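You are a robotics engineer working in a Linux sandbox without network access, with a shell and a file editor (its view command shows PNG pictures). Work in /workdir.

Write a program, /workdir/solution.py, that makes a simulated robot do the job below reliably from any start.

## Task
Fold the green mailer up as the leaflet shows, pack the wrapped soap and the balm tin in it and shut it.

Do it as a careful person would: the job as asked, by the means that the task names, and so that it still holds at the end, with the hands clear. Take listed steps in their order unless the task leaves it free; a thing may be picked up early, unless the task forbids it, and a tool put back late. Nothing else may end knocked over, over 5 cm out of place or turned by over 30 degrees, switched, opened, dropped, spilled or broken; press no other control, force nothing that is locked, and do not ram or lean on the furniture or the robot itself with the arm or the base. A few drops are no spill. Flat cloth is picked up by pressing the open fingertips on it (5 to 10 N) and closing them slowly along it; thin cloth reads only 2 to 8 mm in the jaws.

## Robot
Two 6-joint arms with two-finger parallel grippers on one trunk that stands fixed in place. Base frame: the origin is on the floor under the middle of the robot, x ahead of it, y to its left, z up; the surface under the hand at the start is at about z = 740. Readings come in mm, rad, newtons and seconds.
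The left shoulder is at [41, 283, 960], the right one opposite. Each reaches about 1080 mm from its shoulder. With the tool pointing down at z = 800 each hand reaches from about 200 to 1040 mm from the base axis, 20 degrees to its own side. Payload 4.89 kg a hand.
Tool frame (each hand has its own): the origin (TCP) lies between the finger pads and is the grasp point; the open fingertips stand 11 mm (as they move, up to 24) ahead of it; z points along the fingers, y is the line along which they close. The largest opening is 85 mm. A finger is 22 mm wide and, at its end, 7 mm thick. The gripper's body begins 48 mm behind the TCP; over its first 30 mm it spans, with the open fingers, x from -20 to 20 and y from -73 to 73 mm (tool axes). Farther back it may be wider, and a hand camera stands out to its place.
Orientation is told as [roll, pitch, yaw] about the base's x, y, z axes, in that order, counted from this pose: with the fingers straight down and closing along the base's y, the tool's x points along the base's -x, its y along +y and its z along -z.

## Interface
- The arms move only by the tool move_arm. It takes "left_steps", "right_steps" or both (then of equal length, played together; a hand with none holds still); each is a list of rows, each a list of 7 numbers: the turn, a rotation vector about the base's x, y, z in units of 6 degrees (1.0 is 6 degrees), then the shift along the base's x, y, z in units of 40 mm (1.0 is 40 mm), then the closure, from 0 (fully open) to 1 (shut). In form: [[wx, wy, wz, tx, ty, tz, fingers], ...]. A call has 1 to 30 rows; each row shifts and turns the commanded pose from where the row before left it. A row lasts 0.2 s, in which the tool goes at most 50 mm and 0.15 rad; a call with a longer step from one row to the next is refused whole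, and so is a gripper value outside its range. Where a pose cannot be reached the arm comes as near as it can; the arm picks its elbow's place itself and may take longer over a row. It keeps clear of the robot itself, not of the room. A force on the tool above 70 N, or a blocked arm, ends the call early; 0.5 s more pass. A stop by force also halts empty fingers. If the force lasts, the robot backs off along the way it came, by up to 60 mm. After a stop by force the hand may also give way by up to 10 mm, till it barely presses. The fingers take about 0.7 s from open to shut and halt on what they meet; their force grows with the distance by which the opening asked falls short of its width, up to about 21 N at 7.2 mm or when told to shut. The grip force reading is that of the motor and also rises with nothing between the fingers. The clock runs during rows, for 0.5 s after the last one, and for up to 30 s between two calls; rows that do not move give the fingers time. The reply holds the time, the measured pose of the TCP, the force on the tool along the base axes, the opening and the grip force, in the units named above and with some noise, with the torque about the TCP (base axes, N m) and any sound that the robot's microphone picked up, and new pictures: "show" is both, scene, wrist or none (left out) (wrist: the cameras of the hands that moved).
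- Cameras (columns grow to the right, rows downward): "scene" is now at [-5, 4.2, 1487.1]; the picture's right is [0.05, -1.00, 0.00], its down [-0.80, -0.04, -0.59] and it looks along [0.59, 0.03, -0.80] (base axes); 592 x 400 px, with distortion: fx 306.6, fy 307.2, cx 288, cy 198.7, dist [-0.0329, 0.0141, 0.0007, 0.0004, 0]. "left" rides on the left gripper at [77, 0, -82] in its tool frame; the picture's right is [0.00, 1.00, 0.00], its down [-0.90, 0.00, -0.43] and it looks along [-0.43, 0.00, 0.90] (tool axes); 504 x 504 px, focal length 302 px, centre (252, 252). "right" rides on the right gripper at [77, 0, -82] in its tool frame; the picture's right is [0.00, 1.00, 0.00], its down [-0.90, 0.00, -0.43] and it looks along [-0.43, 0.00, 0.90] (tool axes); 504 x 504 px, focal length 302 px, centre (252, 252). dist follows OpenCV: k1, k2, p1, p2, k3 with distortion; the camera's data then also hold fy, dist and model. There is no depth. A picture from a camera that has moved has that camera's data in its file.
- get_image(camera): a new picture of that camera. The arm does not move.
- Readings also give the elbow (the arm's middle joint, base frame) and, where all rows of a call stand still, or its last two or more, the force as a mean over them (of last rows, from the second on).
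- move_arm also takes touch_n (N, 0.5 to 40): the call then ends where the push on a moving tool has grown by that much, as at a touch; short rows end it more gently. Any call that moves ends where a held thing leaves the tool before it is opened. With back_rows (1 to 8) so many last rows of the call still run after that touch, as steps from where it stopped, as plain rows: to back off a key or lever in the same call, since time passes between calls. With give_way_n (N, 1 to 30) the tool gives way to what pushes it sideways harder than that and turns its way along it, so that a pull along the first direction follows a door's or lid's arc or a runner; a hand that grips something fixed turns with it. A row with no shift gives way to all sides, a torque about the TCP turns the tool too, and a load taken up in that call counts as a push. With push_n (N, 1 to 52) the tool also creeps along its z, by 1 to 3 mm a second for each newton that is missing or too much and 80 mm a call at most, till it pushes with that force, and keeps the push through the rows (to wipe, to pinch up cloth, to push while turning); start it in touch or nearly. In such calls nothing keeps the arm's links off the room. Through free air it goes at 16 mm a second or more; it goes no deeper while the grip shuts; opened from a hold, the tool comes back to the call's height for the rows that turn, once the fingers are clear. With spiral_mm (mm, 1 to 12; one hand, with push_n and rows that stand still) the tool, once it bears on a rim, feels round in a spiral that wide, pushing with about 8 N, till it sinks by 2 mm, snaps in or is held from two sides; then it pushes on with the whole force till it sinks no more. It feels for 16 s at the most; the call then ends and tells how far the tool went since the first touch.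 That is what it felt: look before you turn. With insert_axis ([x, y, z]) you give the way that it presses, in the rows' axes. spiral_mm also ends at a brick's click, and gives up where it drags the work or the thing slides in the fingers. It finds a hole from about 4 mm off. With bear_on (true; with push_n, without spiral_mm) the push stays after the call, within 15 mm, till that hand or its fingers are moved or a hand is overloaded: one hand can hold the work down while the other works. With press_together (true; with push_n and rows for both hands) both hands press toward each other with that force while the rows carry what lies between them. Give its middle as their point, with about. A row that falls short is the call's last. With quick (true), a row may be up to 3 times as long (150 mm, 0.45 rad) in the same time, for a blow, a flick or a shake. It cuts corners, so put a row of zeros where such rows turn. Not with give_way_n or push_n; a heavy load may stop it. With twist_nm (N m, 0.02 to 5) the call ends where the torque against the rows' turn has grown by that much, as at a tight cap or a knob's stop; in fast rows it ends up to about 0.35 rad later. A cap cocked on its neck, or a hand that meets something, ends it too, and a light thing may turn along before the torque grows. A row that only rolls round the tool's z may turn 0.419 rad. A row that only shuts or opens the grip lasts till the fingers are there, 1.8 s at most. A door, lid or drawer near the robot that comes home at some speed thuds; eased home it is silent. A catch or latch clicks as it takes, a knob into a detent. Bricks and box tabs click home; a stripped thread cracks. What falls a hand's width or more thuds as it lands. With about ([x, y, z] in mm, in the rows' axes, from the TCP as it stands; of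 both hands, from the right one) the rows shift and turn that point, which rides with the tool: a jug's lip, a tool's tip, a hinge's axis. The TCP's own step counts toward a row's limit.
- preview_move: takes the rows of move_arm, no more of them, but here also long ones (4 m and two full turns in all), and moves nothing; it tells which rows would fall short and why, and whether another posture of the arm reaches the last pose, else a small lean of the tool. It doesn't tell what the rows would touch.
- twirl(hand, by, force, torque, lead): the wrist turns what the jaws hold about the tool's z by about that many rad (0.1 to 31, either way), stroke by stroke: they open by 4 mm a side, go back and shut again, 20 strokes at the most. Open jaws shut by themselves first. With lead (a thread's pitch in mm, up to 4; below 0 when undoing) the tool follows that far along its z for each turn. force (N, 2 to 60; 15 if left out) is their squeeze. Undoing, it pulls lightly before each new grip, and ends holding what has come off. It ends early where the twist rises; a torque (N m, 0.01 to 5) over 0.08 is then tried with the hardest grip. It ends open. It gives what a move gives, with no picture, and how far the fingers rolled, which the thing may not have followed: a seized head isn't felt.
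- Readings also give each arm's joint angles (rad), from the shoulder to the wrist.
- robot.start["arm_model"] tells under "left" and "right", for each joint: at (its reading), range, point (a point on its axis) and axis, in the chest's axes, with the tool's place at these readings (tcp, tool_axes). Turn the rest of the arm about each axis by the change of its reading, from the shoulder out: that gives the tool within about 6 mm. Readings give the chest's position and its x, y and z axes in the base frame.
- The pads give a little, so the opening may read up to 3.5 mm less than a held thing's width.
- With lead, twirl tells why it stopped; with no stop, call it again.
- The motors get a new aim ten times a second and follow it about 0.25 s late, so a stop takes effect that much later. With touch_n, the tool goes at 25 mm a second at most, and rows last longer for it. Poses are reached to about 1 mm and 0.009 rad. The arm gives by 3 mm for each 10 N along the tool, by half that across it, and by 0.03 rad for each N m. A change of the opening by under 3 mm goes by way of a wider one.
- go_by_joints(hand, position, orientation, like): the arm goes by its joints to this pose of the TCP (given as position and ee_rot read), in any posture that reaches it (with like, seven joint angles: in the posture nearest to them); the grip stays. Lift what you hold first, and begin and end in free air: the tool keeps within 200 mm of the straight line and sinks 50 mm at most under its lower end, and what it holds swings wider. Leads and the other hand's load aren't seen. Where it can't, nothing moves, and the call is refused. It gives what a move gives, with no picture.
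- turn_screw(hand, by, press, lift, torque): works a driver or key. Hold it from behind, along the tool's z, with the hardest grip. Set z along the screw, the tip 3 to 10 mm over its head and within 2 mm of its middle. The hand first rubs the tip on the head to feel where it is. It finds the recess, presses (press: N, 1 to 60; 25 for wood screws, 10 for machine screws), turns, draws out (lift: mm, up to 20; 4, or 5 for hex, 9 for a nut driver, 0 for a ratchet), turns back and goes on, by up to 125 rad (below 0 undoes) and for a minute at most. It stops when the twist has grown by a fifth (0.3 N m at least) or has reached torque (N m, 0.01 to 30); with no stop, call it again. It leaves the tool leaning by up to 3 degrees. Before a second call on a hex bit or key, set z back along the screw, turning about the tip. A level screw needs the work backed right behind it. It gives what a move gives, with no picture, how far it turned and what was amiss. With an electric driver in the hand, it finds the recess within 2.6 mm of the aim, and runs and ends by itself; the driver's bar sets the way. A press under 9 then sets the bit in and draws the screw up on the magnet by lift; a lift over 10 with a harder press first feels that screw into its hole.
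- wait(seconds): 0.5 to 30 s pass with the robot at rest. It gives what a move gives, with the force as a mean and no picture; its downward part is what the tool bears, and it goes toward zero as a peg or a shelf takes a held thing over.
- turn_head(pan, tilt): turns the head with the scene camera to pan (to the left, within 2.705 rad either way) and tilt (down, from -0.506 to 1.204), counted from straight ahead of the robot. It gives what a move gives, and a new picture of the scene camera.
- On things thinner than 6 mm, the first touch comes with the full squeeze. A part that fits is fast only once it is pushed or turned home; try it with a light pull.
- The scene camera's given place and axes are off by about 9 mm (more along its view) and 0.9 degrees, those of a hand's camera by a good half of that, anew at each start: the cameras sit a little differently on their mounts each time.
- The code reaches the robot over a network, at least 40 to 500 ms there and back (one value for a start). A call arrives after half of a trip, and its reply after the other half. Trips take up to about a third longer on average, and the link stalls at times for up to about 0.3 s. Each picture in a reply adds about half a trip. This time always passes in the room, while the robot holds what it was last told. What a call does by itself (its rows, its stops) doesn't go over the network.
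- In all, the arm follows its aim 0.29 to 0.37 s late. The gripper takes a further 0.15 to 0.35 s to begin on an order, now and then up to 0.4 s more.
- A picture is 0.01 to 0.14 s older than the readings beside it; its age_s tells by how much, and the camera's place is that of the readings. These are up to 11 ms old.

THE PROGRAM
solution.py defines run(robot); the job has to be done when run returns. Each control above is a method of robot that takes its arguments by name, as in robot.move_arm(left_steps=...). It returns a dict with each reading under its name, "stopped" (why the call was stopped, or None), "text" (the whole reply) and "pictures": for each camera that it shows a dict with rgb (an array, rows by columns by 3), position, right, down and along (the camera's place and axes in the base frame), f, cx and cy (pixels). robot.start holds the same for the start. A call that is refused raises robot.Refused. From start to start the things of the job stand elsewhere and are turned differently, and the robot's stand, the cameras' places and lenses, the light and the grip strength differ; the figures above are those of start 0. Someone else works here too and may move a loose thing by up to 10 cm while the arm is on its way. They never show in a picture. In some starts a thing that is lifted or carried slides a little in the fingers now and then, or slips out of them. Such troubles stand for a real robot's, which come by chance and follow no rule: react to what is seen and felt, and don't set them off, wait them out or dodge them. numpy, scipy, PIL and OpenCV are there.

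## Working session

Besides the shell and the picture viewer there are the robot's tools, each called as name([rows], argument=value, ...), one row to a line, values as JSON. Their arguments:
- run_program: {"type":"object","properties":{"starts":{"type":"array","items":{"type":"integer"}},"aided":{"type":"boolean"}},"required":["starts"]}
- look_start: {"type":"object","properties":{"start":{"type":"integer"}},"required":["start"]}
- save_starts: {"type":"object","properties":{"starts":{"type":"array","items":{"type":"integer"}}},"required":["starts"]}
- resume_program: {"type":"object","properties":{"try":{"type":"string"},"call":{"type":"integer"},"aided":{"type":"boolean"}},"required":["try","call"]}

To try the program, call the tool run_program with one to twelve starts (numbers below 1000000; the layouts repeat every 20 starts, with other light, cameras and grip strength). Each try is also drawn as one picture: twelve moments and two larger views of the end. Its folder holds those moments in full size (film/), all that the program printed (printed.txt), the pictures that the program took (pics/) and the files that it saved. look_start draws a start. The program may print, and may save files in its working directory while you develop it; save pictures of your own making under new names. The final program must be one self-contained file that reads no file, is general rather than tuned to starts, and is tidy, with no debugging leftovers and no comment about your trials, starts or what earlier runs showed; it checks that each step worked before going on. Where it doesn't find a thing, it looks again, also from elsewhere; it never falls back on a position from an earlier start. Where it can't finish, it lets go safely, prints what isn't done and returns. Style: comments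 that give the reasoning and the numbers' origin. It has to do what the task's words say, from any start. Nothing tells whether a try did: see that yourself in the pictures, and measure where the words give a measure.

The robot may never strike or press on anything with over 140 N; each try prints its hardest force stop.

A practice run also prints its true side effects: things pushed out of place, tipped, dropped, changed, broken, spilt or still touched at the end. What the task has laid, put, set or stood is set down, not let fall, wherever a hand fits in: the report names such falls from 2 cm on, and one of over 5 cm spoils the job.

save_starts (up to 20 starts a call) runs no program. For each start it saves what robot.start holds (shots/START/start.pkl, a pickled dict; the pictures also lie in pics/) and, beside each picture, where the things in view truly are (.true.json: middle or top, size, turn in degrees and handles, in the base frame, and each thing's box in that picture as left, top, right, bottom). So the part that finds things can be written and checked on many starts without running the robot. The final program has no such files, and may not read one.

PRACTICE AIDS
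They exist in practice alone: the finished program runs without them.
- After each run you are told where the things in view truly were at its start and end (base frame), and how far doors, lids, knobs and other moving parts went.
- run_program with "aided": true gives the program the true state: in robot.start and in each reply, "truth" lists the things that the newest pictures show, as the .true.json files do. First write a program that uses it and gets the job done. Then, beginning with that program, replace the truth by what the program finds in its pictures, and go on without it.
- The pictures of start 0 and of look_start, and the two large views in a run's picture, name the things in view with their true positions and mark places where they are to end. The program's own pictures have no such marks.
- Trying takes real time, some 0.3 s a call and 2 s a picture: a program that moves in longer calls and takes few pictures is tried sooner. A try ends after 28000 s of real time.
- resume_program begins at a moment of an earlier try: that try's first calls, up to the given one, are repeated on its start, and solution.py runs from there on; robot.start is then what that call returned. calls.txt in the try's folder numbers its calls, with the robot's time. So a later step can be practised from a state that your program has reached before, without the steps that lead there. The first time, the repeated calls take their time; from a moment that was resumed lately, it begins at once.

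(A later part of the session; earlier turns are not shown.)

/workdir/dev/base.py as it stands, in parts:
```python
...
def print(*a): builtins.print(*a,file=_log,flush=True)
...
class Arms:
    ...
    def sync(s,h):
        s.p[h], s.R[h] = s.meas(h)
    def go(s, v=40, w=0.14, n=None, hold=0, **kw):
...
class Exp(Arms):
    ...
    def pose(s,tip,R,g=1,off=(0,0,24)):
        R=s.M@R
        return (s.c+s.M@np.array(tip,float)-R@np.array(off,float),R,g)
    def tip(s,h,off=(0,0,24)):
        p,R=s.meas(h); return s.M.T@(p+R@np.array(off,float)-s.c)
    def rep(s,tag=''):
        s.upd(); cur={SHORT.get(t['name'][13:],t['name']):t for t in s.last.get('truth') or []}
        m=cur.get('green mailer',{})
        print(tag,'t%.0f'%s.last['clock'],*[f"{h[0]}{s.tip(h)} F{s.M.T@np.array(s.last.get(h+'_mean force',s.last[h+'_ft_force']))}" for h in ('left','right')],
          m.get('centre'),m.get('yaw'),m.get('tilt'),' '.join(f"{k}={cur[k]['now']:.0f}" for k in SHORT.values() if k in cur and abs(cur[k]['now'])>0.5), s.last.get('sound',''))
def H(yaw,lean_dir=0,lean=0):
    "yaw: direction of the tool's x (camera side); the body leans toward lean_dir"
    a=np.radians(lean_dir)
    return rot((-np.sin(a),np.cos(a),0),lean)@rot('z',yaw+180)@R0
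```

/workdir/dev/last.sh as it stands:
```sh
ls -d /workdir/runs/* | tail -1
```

run_program(starts=[6], aided=true)

```text
start 6: the program ran to its end; ended at 48 s after 22 calls; force stops 0; side effects: gift box is still touched; picture: runs/005_start6/film.png
truly, at the start (base frame, mm): green mailer middle [522.0, -26.0, 741.0], turned -82.0 degrees; wrapped soap middle [431.0, 236.0, 750.0], turned -143.0 degrees; green mailer inside top [526.0, -26.0, 742.0], turned -82.0 degrees; balm tin middle [432.0, -361.0, 749.0], turned -90.0 degrees; green mailer left back ear middle [591.0, 98.0, 741.0], turned to 0.0 degrees (shut 90.0, open 0.0); green mailer left wall top middle [500.0, 130.0, 741.0], turned to 0.0 degrees (shut 90.0, open 0.0); green mailer left outer wall middle [505.0, 96.0, 741.0], turned to -0.0 degrees (shut 90.0, open 0.0); green mailer left inner wall middle [495.0, 163.0, 741.0], turned to 0.0 degrees (shut 90.0, open 0.0); green mailer left lid wing middle [681.0, 104.0, 741.0], turned to 0.0 degrees (shut 90.0, open 0.0); green mailer back wall middle [609.0, -14.0, 741.0], turned to -0.0 degrees (shut 90.0, open 0.0); green mailer left front ear middle [420.0, 74.0, 741.0], turned to -0.0 degrees (shut 90.0, open 0.0); green mailer lid middle [695.0, -2.0, 741.0], turned to -0.0 degrees (shut 90.0, open 0.0); green mailer right inner wall middle [548.0, -215.0, 741.0], turned to 0.0 degrees (shut 90.0, open 0.0); green mailer right wall top middle [544.0, -182.0, 741.0], turned to 0.0 degrees (shut 90.0, open 0.0); green mailer tuck flap middle [778.0, 10.0, 741.0], turned to -0.0 degrees (shut 90.0, open 0.0); green mailer front wall middle [435.0, -38.0, 741.0], turned to 0.0 degrees (shut 90.0, open 0.0)
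truly, at the end (base frame, mm): green mailer middle [527.0, -25.0, 741.0], turned -82.0 degrees; wrapped soap middle [431.0, 236.0, 750.0], turned -143.0 degrees; green mailer inside top [531.0, -25.0, 742.0], turned -82.0 degrees; balm tin middle [432.0, -361.0, 749.0], turned -90.0 degrees; green mailer back wall middle [614.0, -13.0, 741.0], turned to 0.0 degrees (shut 90.0, open 0.0); green mailer front wall middle [440.0, -38.0, 742.0], turned to 1.1 degrees (shut 90.0, open 0.0); green mailer left back ear middle [595.0, 99.0, 741.0], turned to 0.0 degrees (shut 90.0, open 0.0); green mailer left outer wall middle [509.0, 96.0, 741.0], turned to 0.0 degrees (shut 90.0, open 0.0); green mailer right front ear middle [458.0, -150.0, 742.0], turned to 0.0 degrees (shut 90.0, open 0.0); green mailer right back ear middle [629.0, -125.0, 741.0], turned to 0.0 degrees (shut 90.0, open 0.0); green mailer right outer wall middle [545.0, -147.0, 741.0], turned to 0.0 degrees (shut 90.0, open 0.0); green mailer lid middle [700.0, 0.0, 741.0], turned to -0.0 degrees (shut 90.0, open 0.0); green mailer left wall top middle [503.0, 130.0, 741.0], turned to -0.0 degrees (shut 90.0, open 0.0); green mailer left front ear middle [425.0, 74.0, 742.0], turned to 0.0 degrees (shut 90.0, open 0.0); green mailer right wall top middle [550.0, -181.0, 741.0], turned to -0.0 degrees (shut 90.0, open 0.0); green mailer left lid wing middle [685.0, 106.0, 741.0], turned to 0.0 degrees (shut 90.0, open 0.0)
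truly, parts that move: green mailer left back ear turns from 90 (shut) to 0 (open) degrees: 0 at the start, 0 to 0 on the way, 0 at the end; green mailer left wall top turns from 90 (shut) to 0 (open) degrees: 0 at the start, 0 to 0 on the way, -0 at the end; green mailer left outer wall turns from 90 (shut) to 0 (open) degrees: -0 at the start, -0 to -0 on the way, 0 at the end; green mailer left inner wall turns from 90 (shut) to 0 (open) degrees: 0 at the start, 0 to 0 on the way, 0 at the end; green mailer left lid wing turns from 90 (shut) to 0 (open) degrees: 0 at the start, 0 to 0 on the way, 0 at the end; green mailer back wall turns from 90 (shut) to 0 (open) degrees: -0 at the start, -0 to -0 on the way, 0 at the end; green mailer left front ear turns from 90 (shut) to 0 (open) degrees: -0 at the start, -0 to -0 on the way, 0 at the end; green mailer lid turns from 90 (shut) to 0 (open) degrees: -0 at the start, -0 to -0 on the way, -0 at the end
```

```bash
cd /workdir; cat $(sh dev/last.sh)/log.txt
```

```text
 t7 l[ 0.7 29.5  5.6] F[-3.6 -6.  25.7] r[  30.5 -140.3    6.7] F[ 0.3  0.  -0.1] [522.0, -26.0, 741.0] -82.0 0  
STOPPED stopped in row 9 (right hand): the force on the tool changed by as much as was asked; the 
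 t10 l[ 0.7 30.   6.6] F[-1.  -0.8  3.6] r[  30.4 -141.     0.1] F[-0.2 -0.7  0. ] [522.0, -26.0, 741.0] -82.0 0  
-133 t11 l[ 0.7 30.   6.6] F[-0.6 -0.7  3.5] r[  30.6 -132.2    0.4] F[ 0.3 -0.7  3. ] [522.0, -26.0, 741.0] -82.0 0  
-131 t12 l[ 0.7 30.1  6.7] F[-0.3  0.   3.3] r[  30.2 -131.     0.3] F[ 0.1 -2.9  3.8] [522.0, -26.0, 741.0] -82.0 0  
-130 t14 l[ 0.7 30.3  6.7] F[-0.6  0.4  3.1] r[  29.9 -130.5    0.3] F[ 1.5 -3.2  3.6] [523.0, -26.0, 741.0] -82.0 0  
-129 t15 l[ 0.7 30.6  6.7] F[-0.1  1.1  3.3] r[  30.4 -129.9    0.3] F[-0.5 -4.   3.9] [523.0, -26.0, 741.0] -82.0 0  
-128 t17 l[ 0.5 30.7  6.5] F[-0.4  1.9  2.9] r[  30.  -128.5    0.4] F[ 1.  -4.5  3.9] [524.0, -26.0, 741.0] -82.0 0  
-127 t18 l[ 0.6 30.8  6.5] F[-0.4  1.6  3.1] r[  29.8 -127.     0.2] F[ 0.4 -3.   1.1] [526.0, -25.0, 741.0] -82.0 0  
-126 t19 l[ 0.6 30.7  6.5] F[-0.1  1.8  3.1] r[  29.8 -127.     0.2] F[-0.2 -4.6  4. ] [526.0, -25.0, 741.0] -82.0 0  
3 t21 l[ 0.6 30.6  6.4] F[-0.4  1.5  3.4] r[  30.2 -125.8    3.4] F[ 0.  -1.  -0.3] [527.0, -25.0, 741.0] -82.0 0 F=1 
6 t23 l[ 0.6 30.5  6.4] F[-0.3  0.9  3.3] r[  30.6 -124.9    6.5] F[-0.2 -0.4 -0.1] [527.0, -25.0, 741.0] -82.0 0 F=1 
10 t24 l[ 0.6 30.5  6.4] F[-0.2  1.   3.4] r[  31.1 -124.1   11. ] F[-0.   0.1  0.4] [527.0, -25.0, 741.0] -82.0 0 F=1 
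15 t26 l[ 0.6 30.5  6.4] F[-0.   1.   3.2] r[  30.3 -123.4   16.5] F[-0.   0.3  0.1] [527.0, -25.0, 741.0] -82.0 0 F=1 
20 t27 l[ 0.6 30.5  6.4] F[-0.2  0.7  3.9] r[  29.9 -122.1   21.9] F[ 0.3 -0.1 -0.1] [527.0, -25.0, 741.0] -82.0 0 F=1 
30 t30 l[ 0.5 30.4  6.4] F[-0.4  0.6  3.5] r[  30.3 -116.7   32. ] F[ 0.1  0.1 -0.3] [527.0, -25.0, 741.0] -82.0 0 F=1 
40 t32 l[ 0.5 30.4  6.4] F[-0.3  0.6  3.4] r[  30.  -110.8   41.2] F[ 0.3 -0.  -0. ] [527.0, -25.0, 741.0] -82.0 0 F=1 
50 t34 l[ 0.5 30.4  6.4] F[-0.1  0.6  3.5] r[  30.2 -102.3   48.6] F[ 0.2 -0.1 -0.1] [527.0, -25.0, 741.0] -82.0 0 F=1 
60 t36 l[ 0.5 30.4  6.4] F[-0.2  0.7  3.3] r[ 30.  -93.4  55.6] F[-0.1 -0.1 -0.2] [527.0, -25.0, 741.0] -82.0 0 F=1 
 t37 l[ 0.5 30.4  6.4] F[-0.8  0.4  3.4] r[  30.4 -149.2   50.1] F[ 1.  -0.2 -0.9] [527.0, -25.0, 741.0] -82.0 0 F=1 
 t48 l[ 0.6 30.3  6.4] F[-0.2  0.5  3.4] r[  30.3 -149.1   50. ] F[ 0.1 -0.1 -0. ] [527.0, -25.0, 741.0] -82.0 0 F=1 
```

```bash
cd /workdir; cat dev/base.py > solution.py; cat >> solution.py <<'EOF'
def run(robot):
    E=Exp(robot)
    HL=H(-180,135,30); HR=H(-90,90,2)
    E.go(left=E.pose((0,30,80),HL),right=E.pose((30,-140,80),HR),show='scene')
    E.go(left=E.pose((0,30,10),HL),right=E.pose((30,-140,6),HR))
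    r=E.go(right=E.pose((30,-140,-6),HR),v=1,touch_n=3); E.rep()
    z=E.tip('right')[2]
    r=E.go(left=E.pose((0,30,-5),HL),v=2,hold=2); E.rep()
    for y in (-133,-131,-130,-129,-128,-127,-126):
        r=E.go(right=E.pose((30,y,z),HR),hold=2); E.rep(y)
        if (E.M.T@r['right_mean force'])[1]<-8: break
    for a in (3,6,10,15,20,30,40,50,60):
        t=np.radians(a)
        E.go(right=E.pose((30,y+64*(1-np.cos(t)),z+64*np.sin(t)),HR),v=3,hold=2); E.rep(a)
    E.go(right=E.pose((30,-150,50),HR),show='both'); E.rep()
    E.last=robot.wait(seconds=10); E.rep()
EOF
```

```text
(no output)
```

run_program(starts=[6], aided=true)

```text
start 6: the program ran to its end; ended at 48 s after 22 calls; force stops 0; side effects: gift box is still touched; picture: runs/006_start6/film.png
truly, at the start (base frame, mm): green mailer middle [522.0, -26.0, 741.0], turned -82.0 degrees; wrapped soap middle [431.0, 236.0, 750.0], turned -143.0 degrees; green mailer inside top [526.0, -26.0, 742.0], turned -82.0 degrees; balm tin middle [432.0, -361.0, 749.0], turned -90.0 degrees; green mailer left back ear middle [591.0, 98.0, 741.0], turned to 0.0 degrees (shut 90.0, open 0.0); green mailer left wall top middle [500.0, 130.0, 741.0], turned to 0.0 degrees (shut 90.0, open 0.0); green mailer left outer wall middle [505.0, 96.0, 741.0], turned to -0.0 degrees (shut 90.0, open 0.0); green mailer left inner wall middle [495.0, 163.0, 741.0], turned to 0.0 degrees (shut 90.0, open 0.0); green mailer left lid wing middle [681.0, 104.0, 741.0], turned to 0.0 degrees (shut 90.0, open 0.0); green mailer back wall middle [609.0, -14.0, 741.0], turned to -0.0 degrees (shut 90.0, open 0.0); green mailer left front ear middle [420.0, 74.0, 741.0], turned to -0.0 degrees (shut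 90.0, open 0.0); green mailer lid middle [695.0, -2.0, 741.0], turned to -0.0 degrees (shut 90.0, open 0.0); green mailer right inner wall middle [548.0, -215.0, 741.0], turned to 0.0 degrees (shut 90.0, open 0.0); green mailer right wall top middle [544.0, -182.0, 741.0], turned to 0.0 degrees (shut 90.0, open 0.0); green mailer tuck flap middle [778.0, 10.0, 741.0], turned to -0.0 degrees (shut 90.0, open 0.0); green mailer front wall middle [435.0, -38.0, 741.0], turned to 0.0 degrees (shut 90.0, open 0.0)
truly, at the end (base frame, mm): green mailer middle [524.0, -26.0, 741.0], turned -82.0 degrees; wrapped soap middle [431.0, 236.0, 750.0], turned -143.0 degrees; green mailer inside top [528.0, -26.0, 742.0], turned -82.0 degrees; balm tin middle [432.0, -361.0, 749.0], turned -90.0 degrees; green mailer back wall middle [611.0, -14.0, 741.0], turned to 0.0 degrees (shut 90.0, open 0.0); green mailer front wall middle [441.0, -38.0, 756.0], turned to 28.3 degrees (shut 90.0, open 0.0); green mailer left back ear middle [593.0, 98.0, 741.0], turned to 0.0 degrees (shut 90.0, open 0.0); green mailer right front ear middle [459.0, -150.0, 755.0], turned to -0.0 degrees (shut 90.0, open 0.0); green mailer left outer wall middle [506.0, 95.0, 741.0], turned to 0.0 degrees (shut 90.0, open 0.0); green mailer right back ear middle [626.0, -126.0, 741.0], turned to 0.0 degrees (shut 90.0, open 0.0); green mailer right outer wall middle [542.0, -148.0, 741.0], turned to 0.0 degrees (shut 90.0, open 0.0); green mailer lid middle [697.0, -1.0, 741.0], turned to -0.0 degrees (shut 90.0, open 0.0); green mailer left wall top middle [501.0, 129.0, 741.0], turned to -0.0 degrees (shut 90.0, open 0.0); green mailer left front ear middle [426.0, 74.0, 755.0], turned to 0.0 degrees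 (shut 90.0, open 0.0); green mailer left lid wing middle [683.0, 105.0, 741.0], turned to 0.0 degrees (shut 90.0, open 0.0); green mailer right wall top middle [547.0, -182.0, 741.0], turned to -0.0 degrees (shut 90.0, open 0.0)
truly, parts that move: green mailer left back ear turns from 90 (shut) to 0 (open) degrees: 0 at the start, 0 to 0 on the way, 0 at the end; green mailer left wall top turns from 90 (shut) to 0 (open) degrees: 0 at the start, 0 to 0 on the way, -0 at the end; green mailer left outer wall turns from 90 (shut) to 0 (open) degrees: -0 at the start, -0 to -0 on the way, 0 at the end; green mailer left inner wall turns from 90 (shut) to 0 (open) degrees: 0 at the start, 0 to 0 on the way, 0 at the end; green mailer left lid wing turns from 90 (shut) to 0 (open) degrees: 0 at the start, 0 to 0 on the way, 0 at the end; green mailer back wall turns from 90 (shut) to 0 (open) degrees: -0 at the start, -0 to -0 on the way, 0 at the end; green mailer left front ear turns from 90 (shut) to 0 (open) degrees: -0 at the start, -0 to -0 on the way, 0 at the end; green mailer lid turns from 90 (shut) to 0 (open) degrees: -0 at the start, -0 to -0 on the way, -0 at the end
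```

```bash
cd /workdir; cat $(sh dev/last.sh)/log.txt
```

```text
STOPPED stopped in row 9 (right hand): the force on the tool changed by as much as was asked; the 
 t7 l[ 0.4 29.7 11. ] F[ 0.8 -0.5  0.1] r[  30.7 -140.2    0.2] F[-0.3  1.4 -0.1] [522.0, -26.0, 741.0] -82.0 0  
 t10 l[ 0.5 29.7  5.6] F[-3.1 -6.  25.7] r[  30.6 -140.6    0.4] F[0.2 0.  0.1] [522.0, -26.0, 741.0] -82.0 0  
-133 t11 l[ 0.5 29.8  5.6] F[-3.4 -6.  25.6] r[  29.3 -133.3    0.5] F[-0.2 -0.5  1.2] [522.0, -26.0, 741.0] -82.0 0  
-131 t12 l[ 0.5 29.8  5.6] F[-2.8 -6.1 26.1] r[  29.7 -131.7    0.7] F[ 0.2 -0.1  0.1] [522.0, -26.0, 741.0] -82.0 0  
-130 t14 l[ 0.6 29.9  5.6] F[-2.8 -5.5 25.3] r[  29.5 -131.2    0.4] F[ 0.9 -1.5  1.8] [522.0, -26.0, 741.0] -82.0 0  
-129 t15 l[ 0.7 30.1  5.6] F[-2.2 -4.8 25.4] r[  29.7 -130.8    0.4] F[-0.3 -4.2  0.2] [522.0, -26.0, 741.0] -82.0 0  
-128 t17 l[ 0.7 30.2  5.6] F[-2.5 -4.4 24.9] r[  29.7 -130.5    0.5] F[ 1.6 -5.5  1. ] [522.0, -26.0, 741.0] -82.0 0  
-127 t18 l[ 0.8 30.7  5.5] F[-1.9 -2.9 24.9] r[  29.6 -129.9    0.7] F[ 1.3 -6.9  1.2] [523.0, -26.0, 741.0] -82.0 0  
-126 t19 l[ 0.7 31.1  5.5] F[-2.  -2.  24.3] r[  29.7 -129.6    0.7] F[ 1.6 -7.8  1.5] [523.0, -26.0, 741.0] -82.0 0  
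3 t21 l[ 0.7 31.4  5.6] F[-1.7 -1.1 24.3] r[  30.3 -129.3    2.5] F[ 1.2 -7.9 -0.1] [524.0, -26.0, 741.0] -82.0 0 F=2 
6 t23 l[ 0.7 31.5  5.6] F[-1.7 -0.6 24.2] r[  30.2 -128.9    6. ] F[ 0.8 -7.4  0.1] [524.0, -26.0, 741.0] -82.0 0 F=5 
10 t24 l[ 0.7 31.6  5.6] F[-1.8 -0.5 23.9] r[  30.4 -127.9   10.9] F[ 0.8 -7.2 -0.3] [524.0, -26.0, 741.0] -82.0 0 F=9 
15 t26 l[ 0.7 31.7  5.6] F[-1.3 -0.2 24.2] r[  30.3 -126.8   15.7] F[ 0.6 -6.7 -0.4] [524.0, -26.0, 741.0] -82.0 0 F=14 
20 t27 l[ 0.7 31.8  5.6] F[-1.6  0.2 24.3] r[  30.1 -125.4   21.3] F[ 2.5 -5.9 -0.7] [524.0, -26.0, 741.0] -82.0 0 F=19 
30 t30 l[ 0.7 31.8  5.6] F[-1.1  0.2 23.9] r[  30.3 -120.6   32. ] F[ 3.  -7.1  1.5] [524.0, -26.0, 741.0] -82.0 0 F=30 
40 t32 l[ 0.7 31.9  5.7] F[-1.4  0.7 23.5] r[  30.  -113.9   41.6] F[ 0.9 -8.2  4.2] [524.0, -26.0, 741.0] -82.0 0 F=40 
50 t34 l[ 0.8 31.9  5.9] F[-1.6  0.4 23.7] r[  30.  -104.7   50.5] F[ 1.8 -6.5  4.7] [524.0, -26.0, 741.0] -82.0 0 F=51 
60 t36 l[ 0.8 31.9  5.9] F[-1.6  0.8 23.6] r[ 30.1 -95.3  57. ] F[ 1.2 -4.4  3.9] [524.0, -26.0, 741.0] -82.0 0 F=62 
 t37 l[ 0.7 31.9  5.8] F[-2.6  1.4 23.6] r[  30.2 -150.2   49.6] F[-0.5 -0.8 -0.2] [524.0, -26.0, 741.0] -82.0 0 F=28 
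 t48 l[ 0.8 31.9  5.8] F[-1.4  0.3 24. ] r[  30.3 -150.    49.6] F[ 0.  -0.1 -0.1] [524.0, -26.0, 741.0] -82.0 0 F=28 
```

```bash
cd /workdir; cat dev/base.py > solution.py; cat >> solution.py <<'EOF'
def run(robot):
    E=Exp(robot)
    HR=H(-90,-90,10)
    off=(-7,0,24)   # placeholder corner
    def P(a,r=48,d=2):
        t=np.radians(a)
        return E.pose((30,-56-r*np.cos(t)-d*np.sin(t),1+r*np.sin(t)-d*np.cos(t)),HR,off=(-11,0,24))
    HR=H(-90,-90,25)
    E.go(right=E.pose((30,-135,18),HR,off=(-11,0,24))); E.rep()
    E.go(right=E.pose((30,-100,38),HR,off=(-11,0,24)),v=5); E.rep()
    cur=60
    for amax,hold in ((90,2),(90,28),(110,2),(125,2),(140,2),(140,28),(160,2)):
        for a in list(range(cur,amax,15)):
            E.go(right=P(a),v=6)
        E.go(right=P(amax),v=6,hold=hold); E.rep(f'{amax}/{hold}')
        cur=amax-60
        for a in range(amax-15,cur-1,-15):
            E.go(right=P(a,r=48 if a>=60 else 75),v=6,hold=2)
            if amax==125: E.rep('   back')
        cur=max(cur,60)
        E.rep('  free')
    E.last=robot.wait(seconds=30); E.rep()
    E.last=robot.wait(seconds=30); E.rep()
    E.last=robot.wait(seconds=30); E.rep()
EOF
```

```text
(no output)
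```

resume_program(try="006_start6", call=21, aided=true)

```text
start 6: the program ran to its end; ended at 251 s after 70 calls; force stops 0; side effects: gift box is still touched; picture: runs/007_start6/film.png
truly, at the start (base frame, mm): green mailer middle [522.0, -26.0, 741.0], turned -82.0 degrees; wrapped soap middle [431.0, 236.0, 750.0], turned -143.0 degrees; green mailer inside top [526.0, -26.0, 742.0], turned -82.0 degrees; balm tin middle [432.0, -361.0, 749.0], turned -90.0 degrees; green mailer left back ear middle [591.0, 98.0, 741.0], turned to 0.0 degrees (shut 90.0, open 0.0); green mailer left wall top middle [500.0, 130.0, 741.0], turned to 0.0 degrees (shut 90.0, open 0.0); green mailer left outer wall middle [505.0, 96.0, 741.0], turned to -0.0 degrees (shut 90.0, open 0.0); green mailer left inner wall middle [495.0, 163.0, 741.0], turned to 0.0 degrees (shut 90.0, open 0.0); green mailer left lid wing middle [681.0, 104.0, 741.0], turned to 0.0 degrees (shut 90.0, open 0.0); green mailer back wall middle [609.0, -14.0, 741.0], turned to -0.0 degrees (shut 90.0, open 0.0); green mailer left front ear middle [420.0, 74.0, 741.0], turned to -0.0 degrees (shut 90.0, open 0.0); green mailer lid middle [695.0, -2.0, 741.0], turned to -0.0 degrees (shut 90.0, open 0.0); green mailer right inner wall middle [548.0, -215.0, 741.0], turned to 0.0 degrees (shut 90.0, open 0.0); green mailer right wall top middle [544.0, -182.0, 741.0], turned to 0.0 degrees (shut 90.0, open 0.0); green mailer tuck flap middle [778.0, 10.0, 741.0], turned to -0.0 degrees (shut 90.0, open 0.0); green mailer front wall middle [435.0, -38.0, 741.0], turned to 0.0 degrees (shut 90.0, open 0.0)
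truly, at the end (base frame, mm): green mailer middle [524.0, -27.0, 741.0], turned -82.0 degrees; wrapped soap middle [431.0, 236.0, 750.0], turned -143.0 degrees; green mailer inside top [528.0, -26.0, 742.0], turned -82.0 degrees; balm tin middle [432.0, -361.0, 749.0], turned -90.0 degrees; green mailer back wall middle [611.0, -14.0, 741.0], turned to 0.0 degrees (shut 90.0, open 0.0); green mailer front wall middle [441.0, -39.0, 755.0], turned to 26.7 degrees (shut 90.0, open 0.0); green mailer right front ear middle [458.0, -151.0, 755.0], turned to -0.0 degrees (shut 90.0, open 0.0); green mailer left back ear middle [593.0, 98.0, 741.0], turned to 0.0 degrees (shut 90.0, open 0.0); green mailer left outer wall middle [506.0, 95.0, 741.0], turned to 0.0 degrees (shut 90.0, open 0.0); green mailer right outer wall middle [542.0, -148.0, 741.0], turned to 0.0 degrees (shut 90.0, open 0.0); green mailer right back ear middle [626.0, -126.0, 741.0], turned to 0.0 degrees (shut 90.0, open 0.0); green mailer lid middle [697.0, -1.0, 741.0], turned to -0.0 degrees (shut 90.0, open 0.0); green mailer left front ear middle [426.0, 73.0, 755.0], turned to -0.0 degrees (shut 90.0, open 0.0); green mailer left wall top middle [501.0, 129.0, 741.0], turned to -0.0 degrees (shut 90.0, open 0.0); green mailer right wall top middle [547.0, -182.0, 741.0], turned to -0.0 degrees (shut 90.0, open 0.0); green mailer left lid wing middle [683.0, 104.0, 741.0], turned to 0.0 degrees (shut 90.0, open 0.0)
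truly, parts that move: green mailer left back ear turns from 90 (shut) to 0 (open) degrees: 0 at the start, 0 to 0 on the way, 0 at the end; green mailer left wall top turns from 90 (shut) to 0 (open) degrees: 0 at the start, 0 to 0 on the way, -0 at the end; green mailer left outer wall turns from 90 (shut) to 0 (open) degrees: -0 at the start, -0 to -0 on the way, 0 at the end; green mailer left inner wall turns from 90 (shut) to 0 (open) degrees: 0 at the start, 0 to 0 on the way, 0 at the end; green mailer left lid wing turns from 90 (shut) to 0 (open) degrees: 0 at the start, 0 to 0 on the way, 0 at the end; green mailer back wall turns from 90 (shut) to 0 (open) degrees: -0 at the start, -0 to -0 on the way, 0 at the end; green mailer left front ear turns from 90 (shut) to 0 (open) degrees: -0 at the start, -0 to -0 on the way, -0 at the end; green mailer lid turns from 90 (shut) to 0 (open) degrees: -0 at the start, -0 to -0 on the way, -0 at the end
```

```bash
cd /workdir; cat $(sh dev/last.sh)/log.txt
```

```text
 t38 l[ 0.4 29.9  5.7] F[-1.6 -0.1 23.2] r[  29.5 -144.9   14.9] F[-0.5  0.2  0. ] [524.0, -26.0, 741.0] -82.0 0 F=28 
 t41 l[ 0.5 29.9  5.7] F[-0.4 -0.5 24.4] r[  29.7 -109.2   34.3] F[-0.8  0.1 -0.6] [524.0, -26.0, 741.0] -82.0 0 F=28 
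90/2 t46 l[ 0.5 29.9  5.7] F[-1.2  0.3 24.1] r[ 30.1 -67.6  45.4] F[ 0.1  0.1 -0.2] [524.0, -26.0, 741.0] -82.0 0 F=27 
  free t54 l[ 0.5 29.9  5.7] F[-1.4  0.1 24.1] r[  30.3 -131.1   32.6] F[ 0.2 -0.1  0.1] [524.0, -26.0, 741.0] -82.0 0 F=27 
90/28 t66 l[ 0.5 29.9  5.7] F[-1.1  0.2 24.1] r[ 31.  -67.2  45. ] F[0.3 0.2 0.3] [524.0, -26.0, 741.0] -82.0 0 F=27 
  free t74 l[ 0.6 29.9  5.7] F[-0.8  0.1 23.9] r[  30.6 -130.8   31.9] F[-0.2 -0.2  0.1] [524.0, -26.0, 741.0] -82.0 0 F=27 
110/2 t82 l[ 0.6 29.9  5.7] F[-1.   0.2 24.2] r[ 30.7 -49.9  41.9] F[-0.2 -0.1  0.1] [524.0, -26.0, 741.0] -82.0 0 F=27 
  free t89 l[ 0.6 29.9  5.7] F[-1.   0.4 24.1] r[  31.  -114.1   52.7] F[-0.1 -0.1 -0.2] [524.0, -26.0, 741.0] -82.0 0 F=27 
125/2 t98 l[ 0.6 29.9  5.7] F[-0.9  0.2 23.9] r[ 30.3 -38.6  37.3] F[-0.2  0.2 -0.1] [524.0, -26.0, 741.0] -82.0 0 F=27 
   back t100 l[ 0.6 29.9  5.7] F[-0.7  0.1 23.7] r[ 30.6 -49.8  41.8] F[-0.  -0.1 -0.2] [524.0, -26.0, 741.0] -82.0 0 F=27 
   back t102 l[ 0.6 29.9  5.7] F[-0.8  0.1 23.9] r[ 29.6 -61.6  44.6] F[-0.2  0.1  0.5] [524.0, -26.0, 741.0] -82.0 0 F=27 
   back t104 l[ 0.6 29.9  5.7] F[-1.   0.3 24. ] r[ 30.2 -74.4  43.6] F[-0.2 -0.3 -0.2] [524.0, -26.0, 741.0] -82.0 0 F=27 
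   back t106 l[ 0.6 29.9  5.7] F[-1.   0.1 24. ] r[ 30.  -85.7  39.3] F[0.  0.  0.3] [524.0, -26.0, 741.0] -82.0 0 F=27 
  free t106 l[ 0.6 29.9  5.7] F[-1.   0.1 24. ] r[ 30.  -85.7  39.3] F[0.  0.  0.3] [524.0, -26.0, 741.0] -82.0 0 F=27 
140/2 t114 l[ 0.7 29.9  5.7] F[-0.7  0.2 24. ] r[ 30.3 -28.2  28.9] F[ 0.  -0.1 -0.1] [524.0, -26.0, 741.0] -82.0 0 F=27 
  free t121 l[ 0.7 29.9  5.7] F[-0.8  0.2 24. ] r[ 30.8 -74.7  43.5] F[-0.2  0.2  0.2] [524.0, -26.0, 741.0] -82.0 0 F=27 
140/28 t134 l[ 0.7 29.9  5.7] F[-0.7  0.3 24.1] r[ 30.1 -29.1  28.8] F[ 0.  -0.3  0.1] [524.0, -26.0, 741.0] -82.0 0 F=27 
  free t142 l[ 0.7 29.9  5.7] F[-0.6  0.4 24.1] r[ 30.3 -74.8  43.7] F[ 0.2 -0.1  0.1] [524.0, -26.0, 741.0] -82.0 0 F=27 
160/2 t151 l[ 0.7 29.9  5.7] F[-0.9  0.2 24.2] r[ 30.5 -20.1  14.6] F[-0.3 -0.1 -0.3] [524.0, -27.0, 741.0] -82.0 0 F=27 
  free t158 l[ 0.7 29.9  5.7] F[-0.6  0.2 24. ] r[ 30.9 -58.1  44.5] F[ 0.4 -0.   0.2] [524.0, -27.0, 741.0] -82.0 0 F=27 
 t189 l[ 0.8 29.9  5.7] F[-0.6  0.2 23.9] r[ 30.9 -58.1  44.5] F[-0.   0.1  0. ] [524.0, -27.0, 741.0] -82.0 0 F=27 
 t220 l[ 0.8 29.9  5.7] F[-0.4  0.2 24. ] r[ 30.9 -58.1  44.5] F[-0.  0. -0.] [524.0, -27.0, 741.0] -82.0 0 F=27 
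 t250 l[ 0.8 29.9  5.7] F[-0.4  0.1 24. ] r[ 30.9 -58.1  44.5] F[ 0. -0.  0.] [524.0, -27.0, 741.0] -82.0 0 F=27 
```

```bash
cd /workdir; cat dev/base.py > solution.py; cat >> solution.py <<'EOF'
def run(robot):
    E=Exp(robot)
    def P(a,r=48,d=1):
        t=np.radians(a)
        return E.pose((30,-56-r*np.cos(t)-d*np.sin(t),1+r*np.sin(t)-d*np.cos(t)),HR,off=(-11,0,24))
    HR=H(-90,-90,25)
    E.go(right=E.pose((30,-135,12),HR,off=(-11,0,24)))
    E.go(right=E.pose((30,-100,18),HR,off=(-11,0,24)),v=10); E.rep()
    cur=45
    for amax,hold in ((90,2),(90,28),(110,2),(125,2),(140,2),(160,2)):
        for a in list(range(cur+20,amax,25)):
            E.go(right=P(a),v=12)
        E.go(right=P(amax),v=12,hold=hold); E.rep(f'{amax}/{hold}')
        cur=amax-64
        for a in (amax-32,cur):
            E.go(right=P(a),v=16)
        E.rep('  free')
    E.last=robot.wait(seconds=20); E.rep()
EOF
```

```text
(no output)
```

resume_program(try="006_start6", call=21, aided=true)

```text
start 6: the program ran to its end; ended at 108 s after 36 calls; force stops 0; side effects: gift box is still touched; gift box front is still touched; picture: runs/008_start6/film.png
truly, at the start (base frame, mm): green mailer middle [522.0, -26.0, 741.0], turned -82.0 degrees; wrapped soap middle [431.0, 236.0, 750.0], turned -143.0 degrees; green mailer inside top [526.0, -26.0, 742.0], turned -82.0 degrees; balm tin middle [432.0, -361.0, 749.0], turned -90.0 degrees; green mailer left back ear middle [591.0, 98.0, 741.0], turned to 0.0 degrees (shut 90.0, open 0.0); green mailer left wall top middle [500.0, 130.0, 741.0], turned to 0.0 degrees (shut 90.0, open 0.0); green mailer left outer wall middle [505.0, 96.0, 741.0], turned to -0.0 degrees (shut 90.0, open 0.0);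 green mailer left inner wall middle [495.0, 163.0, 741.0], turned to 0.0 degrees (shut 90.0, open 0.0); green mailer left lid wing middle [681.0, 104.0, 741.0], turned to 0.0 degrees (shut 90.0, open 0.0); green mailer back wall middle [609.0, -14.0, 741.0], turned to -0.0 degrees (shut 90.0, open 0.0); green mailer left front ear middle [420.0, 74.0, 741.0], turned to -0.0 degrees (shut 90.0, open 0.0); green mailer lid middle [695.0, -2.0, 741.0], turned to -0.0 degrees (shut 90.0, open 0.0); green mailer right inner wall middle [548.0, -215.0, 741.0], turned to 0.0 degrees (shut 90.0, open 0.0); green mailer right wall top middle [544.0, -182.0, 741.0], turned to 0.0 degrees (shut 90.0, open 0.0); green mailer tuck flap middle [778.0, 10.0, 741.0], turned to -0.0 degrees (shut 90.0, open 0.0); green mailer front wall middle [435.0, -38.0, 741.0], turned to 0.0 degrees (shut 90.0, open 0.0)
truly, at the end (base frame, mm): green mailer middle [524.0, -26.0, 741.0], turned -82.0 degrees; wrapped soap middle [431.0, 236.0, 750.0], turned -143.0 degrees; green mailer inside top [528.0, -26.0, 742.0], turned -82.0 degrees; balm tin middle [432.0, -361.0, 749.0], turned -90.0 degrees; green mailer front wall middle [472.0, -34.0, 772.0], turned to 95.4 degrees (shut 90.0, open 0.0); green mailer back wall middle [612.0, -14.0, 741.0], turned to 0.0 degrees (shut 90.0, open 0.0); green mailer right front ear middle [481.0, -146.0, 772.0], turned to -17.9 degrees (shut 90.0, open 0.0); green mailer left back ear middle [593.0, 98.0, 741.0], turned to 0.0 degrees (shut 90.0, open 0.0); green mailer left outer wall middle [506.0, 95.0, 741.0], turned to 0.0 degrees (shut 90.0, open 0.0); green mailer right outer wall middle [542.0, -148.0, 741.0], turned to 0.0 degrees (shut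 90.0, open 0.0); green mailer lid middle [697.0, -1.0, 741.0], turned to -0.0 degrees (shut 90.0, open 0.0); green mailer left front ear middle [448.0, 76.0, 772.0], turned to -17.9 degrees (shut 90.0, open 0.0); green mailer left wall top middle [501.0, 129.0, 741.0], turned to -0.0 degrees (shut 90.0, open 0.0); green mailer left lid wing middle [683.0, 105.0, 741.0], turned to 0.0 degrees (shut 90.0, open 0.0); green mailer right lid wing middle [714.0, -106.0, 741.0], turned to -0.0 degrees (shut 90.0, open 0.0); green mailer left inner wall middle [497.0, 163.0, 741.0], turned to -0.0 degrees (shut 90.0, open 0.0)
truly, parts that move: green mailer left back ear turns from 90 (shut) to 0 (open) degrees: 0 at the start, 0 to 0 on the way, 0 at the end; green mailer left wall top turns from 90 (shut) to 0 (open) degrees: 0 at the start, 0 to 0 on the way, -0 at the end; green mailer left outer wall turns from 90 (shut) to 0 (open) degrees: -0 at the start, -0 to -0 on the way, 0 at the end; green mailer left inner wall turns from 90 (shut) to 0 (open) degrees: 0 at the start, 0 to 0 on the way, -0 at the end; green mailer left lid wing turns from 90 (shut) to 0 (open) degrees: 0 at the start, 0 to 0 on the way, 0 at the end; green mailer back wall turns from 90 (shut) to 0 (open) degrees: -0 at the start, -0 to -0 on the way, 0 at the end; green mailer left front ear turns from 90 (shut) to 0 (open) degrees: -0 at the start, -36.6 to -0 on the way, -17.9 at the end; green mailer lid turns from 90 (shut) to 0 (open) degrees: -0 at the start, -0 to -0 on the way, -0 at the end
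```

```bash
cd /workdir; cat $(sh dev/last.sh)/log.txt
```

```text
 t40 l[ 0.4 29.9  5.7] F[-0.6 -0.3 24.3] r[  29.6 -109.    14.3] F[-0.5  0.3 -0.1] [524.0, -26.0, 741.0] -82.0 0 F=36 
90/2 t43 l[ 0.5 29.9  5.7] F[-1.5  0.1 24.2] r[ 29.9 -66.8  45.1] F[-0.2 -1.1 -1.1] [524.0, -26.0, 741.0] -82.0 0 F=90 
  free t46 l[ 0.5 29.9  5.7] F[-1.4  1.2 24.9] r[  30.5 -109.3   17.6] F[0.6 0.1 0. ] [524.0, -26.0, 741.0] -82.0 0 F=44 
90/28 t55 l[ 0.5 30.   5.7] F[-1.2  0.4 24. ] r[ 29.9 -66.8  45.4] F[-0.3 -1.4 -0.8] [524.0, -26.0, 741.0] -82.0 0 F=90 
  free t58 l[ 0.5 29.9  5.8] F[-1.6 -0.1 23.7] r[  29.8 -109.6   17.9] F[ 0.2 -0.   0.8] [524.0, -26.0, 741.0] -82.0 0 F=51 
110/2 t63 l[ 0.5 30.   5.8] F[-1.2  0.6 24. ] r[ 29.4 -51.4  42.7] F[ 0.2 -1.2  1.3] [524.0, -26.0, 741.0] -82.0 0 F=108 
  free t65 l[ 0.5 30.   5.7] F[-1.3  0.3 23.7] r[ 29.4 -99.9  30.3] F[-0.1  0.   0.3] [524.0, -26.0, 741.0] -82.0 0 F=56 
125/2 t70 l[ 0.6 30.   5.8] F[-0.9  0.4 24. ] r[ 29.8 -39.2  37.4] F[ 0.2 -1.5  0.4] [524.0, -26.0, 741.0] -82.0 0 F=124 
  free t73 l[ 0.6 30.   5.7] F[-2.3  0.4 24.9] r[ 30.3 -89.8  38.1] F[-0.3 -0.4 -0.9] [524.0, -26.0, 741.0] -82.0 0 F=65 
140/2 t78 l[ 0.6 30.   5.8] F[-1.4  0.7 23.6] r[ 29.5 -30.6  29.1] F[ 0.4 -1.5  1.2] [524.0, -26.0, 741.0] -82.0 0 F=138 lfe=-1 rfe=-1 
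  free t80 l[ 0.6 30.   5.8] F[-1.3  0.7 23.4] r[ 29.2 -78.4  43.5] F[-0.2  0.1  0.7] [524.0, -26.0, 741.0] -82.0 0 F=76 lfe=-1 rfe=-1 
160/2 t85 l[ 0.6 30.   5.8] F[-0.8  1.2 22.9] r[ 30.  -22.9  18. ] F[ 1.7 -9.6 11.6] [524.0, -26.0, 741.0] -82.0 0 F=154 lfe=-37 rfe=-37 
  free t88 l[ 0.6 30.   5.8] F[-1.1  0.9 23.3] r[ 29.5 -61.7  44.1] F[-0.6 -0.8  0.5] [524.0, -26.0, 741.0] -82.0 0 F=96 lfe=-18 rfe=-18 
 t108 l[ 0.6 30.   5.8] F[-0.8  0.5 23.9] r[ 29.5 -62.   44.4] F[ 0.1 -0.2 -0.1] [524.0, -26.0, 741.0] -82.0 0 F=95 lfe=-18 rfe=-18 
```

```bash
cd /workdir; cat >> dev/base.py <<'EOF'
def path(s, h, pts, v=40, w=0.14, hold=0, **kw):
    rows=[]
    for p,R,g in pts:
        N=max(1,int(np.ceil(np.linalg.norm(p-s.p[h])/v)),int(np.ceil(Rot.from_matrix(R@s.R[h].T).magnitude()/w)))
        rows+=[[*map(float,Rot.from_matrix(R@s.R[h].T).as_rotvec()/N/np.radians(6)),*map(float,(p-s.p[h])/N/40),float(g)]]*N
        s.p[h],s.R[h],s.g[h]=p,R,g
    rows+=[[0,0,0,0,0,0,float(s.g[h])]]*hold
    for i in range(0,len(rows),30):
        s.last=s.r.move_arm(**{h+'_steps':rows[i:i+30]},**kw)
        if s.last['stopped']:
            print('STOPPED',s.last['stopped'][:90]); s.sync('left'); s.sync('right'); break
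    return s.last
Arms.path=path
EOF
cat dev/base.py > solution.py; cat >> solution.py <<'EOF'
def run(robot):
    E=Exp(robot); var={-82:0,-106:1,-80:2}[int(E.T['green mailer']['yaw'])]
    lead=(-11,0,24)
    if var<2:
        HL=H(-180,135,35); HR=H(-90,90,2); HP=H(-90,-90,25)
        E.go(left=E.pose((0,35,30),HL),right=E.pose((30,-128,30),HR,off=lead),show='scene')
        E.go(left=E.pose((0,35,-4),HL),right=E.pose((30,-128,0),HR,off=lead),v=8); E.rep()
        E.path('right',[E.pose((30,-116,0),HR,off=lead)],v=4,hold=2); E.rep()
        E.path('right',[E.pose((30,-56-60*np.cos(t),62*np.sin(t)),HR,off=lead) for t in np.radians([5,15,25,35,45,55])],v=12); E.rep()
        def P(a,r=48,d=1):
            t=np.radians(a)
            return E.pose((30,-55-r*np.cos(t)-d*np.sin(t),1+r*np.sin(t)-d*np.cos(t)),HP,off=lead)
        E.path('right',[E.pose((30,-70,45),HR,off=lead)],v=12); E.rep()
        for T in ((0,3,10,25) if var==0 else (0,0,0,0,0,0,10)):
            E.path('right',[P(90),P(112),P(137)],v=20)
            if T: E.last=robot.wait(seconds=T)
            E.rep(T)
            E.path('right',[P(112),P(85),P(55)],v=30); E.rep('  free')
    else:
        HL=H(-90,180,20); HR=H(0,180,2)
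        E.go(left=E.pose((50,0,30),HL),right=E.pose((232,0,30),HR,off=lead),show='scene')
        E.go(left=E.pose((50,0,-6),HL),right=E.pose((232,0,0),HR,off=lead),v=8); E.rep()
        E.path('right',[E.pose((218,0,0),HR,off=lead)],v=4,hold=2); E.rep()
        for aa in ((3,8),(15,22),(30,38),(46,54)):
            E.path('right',[E.pose((90.6+127*np.cos(t),0,129*np.sin(t)),HR,off=lead) for t in np.radians(aa)],v=12); E.rep()
        for p in ((140,0,85),(110,0,75),(90,0,72),(60,0,72),(110,0,72),(190,0,72),(240,0,72)):
            E.path('right',[E.pose(p,HR,off=lead)],v=15); E.rep()
EOF
```

```text
(no output)
```

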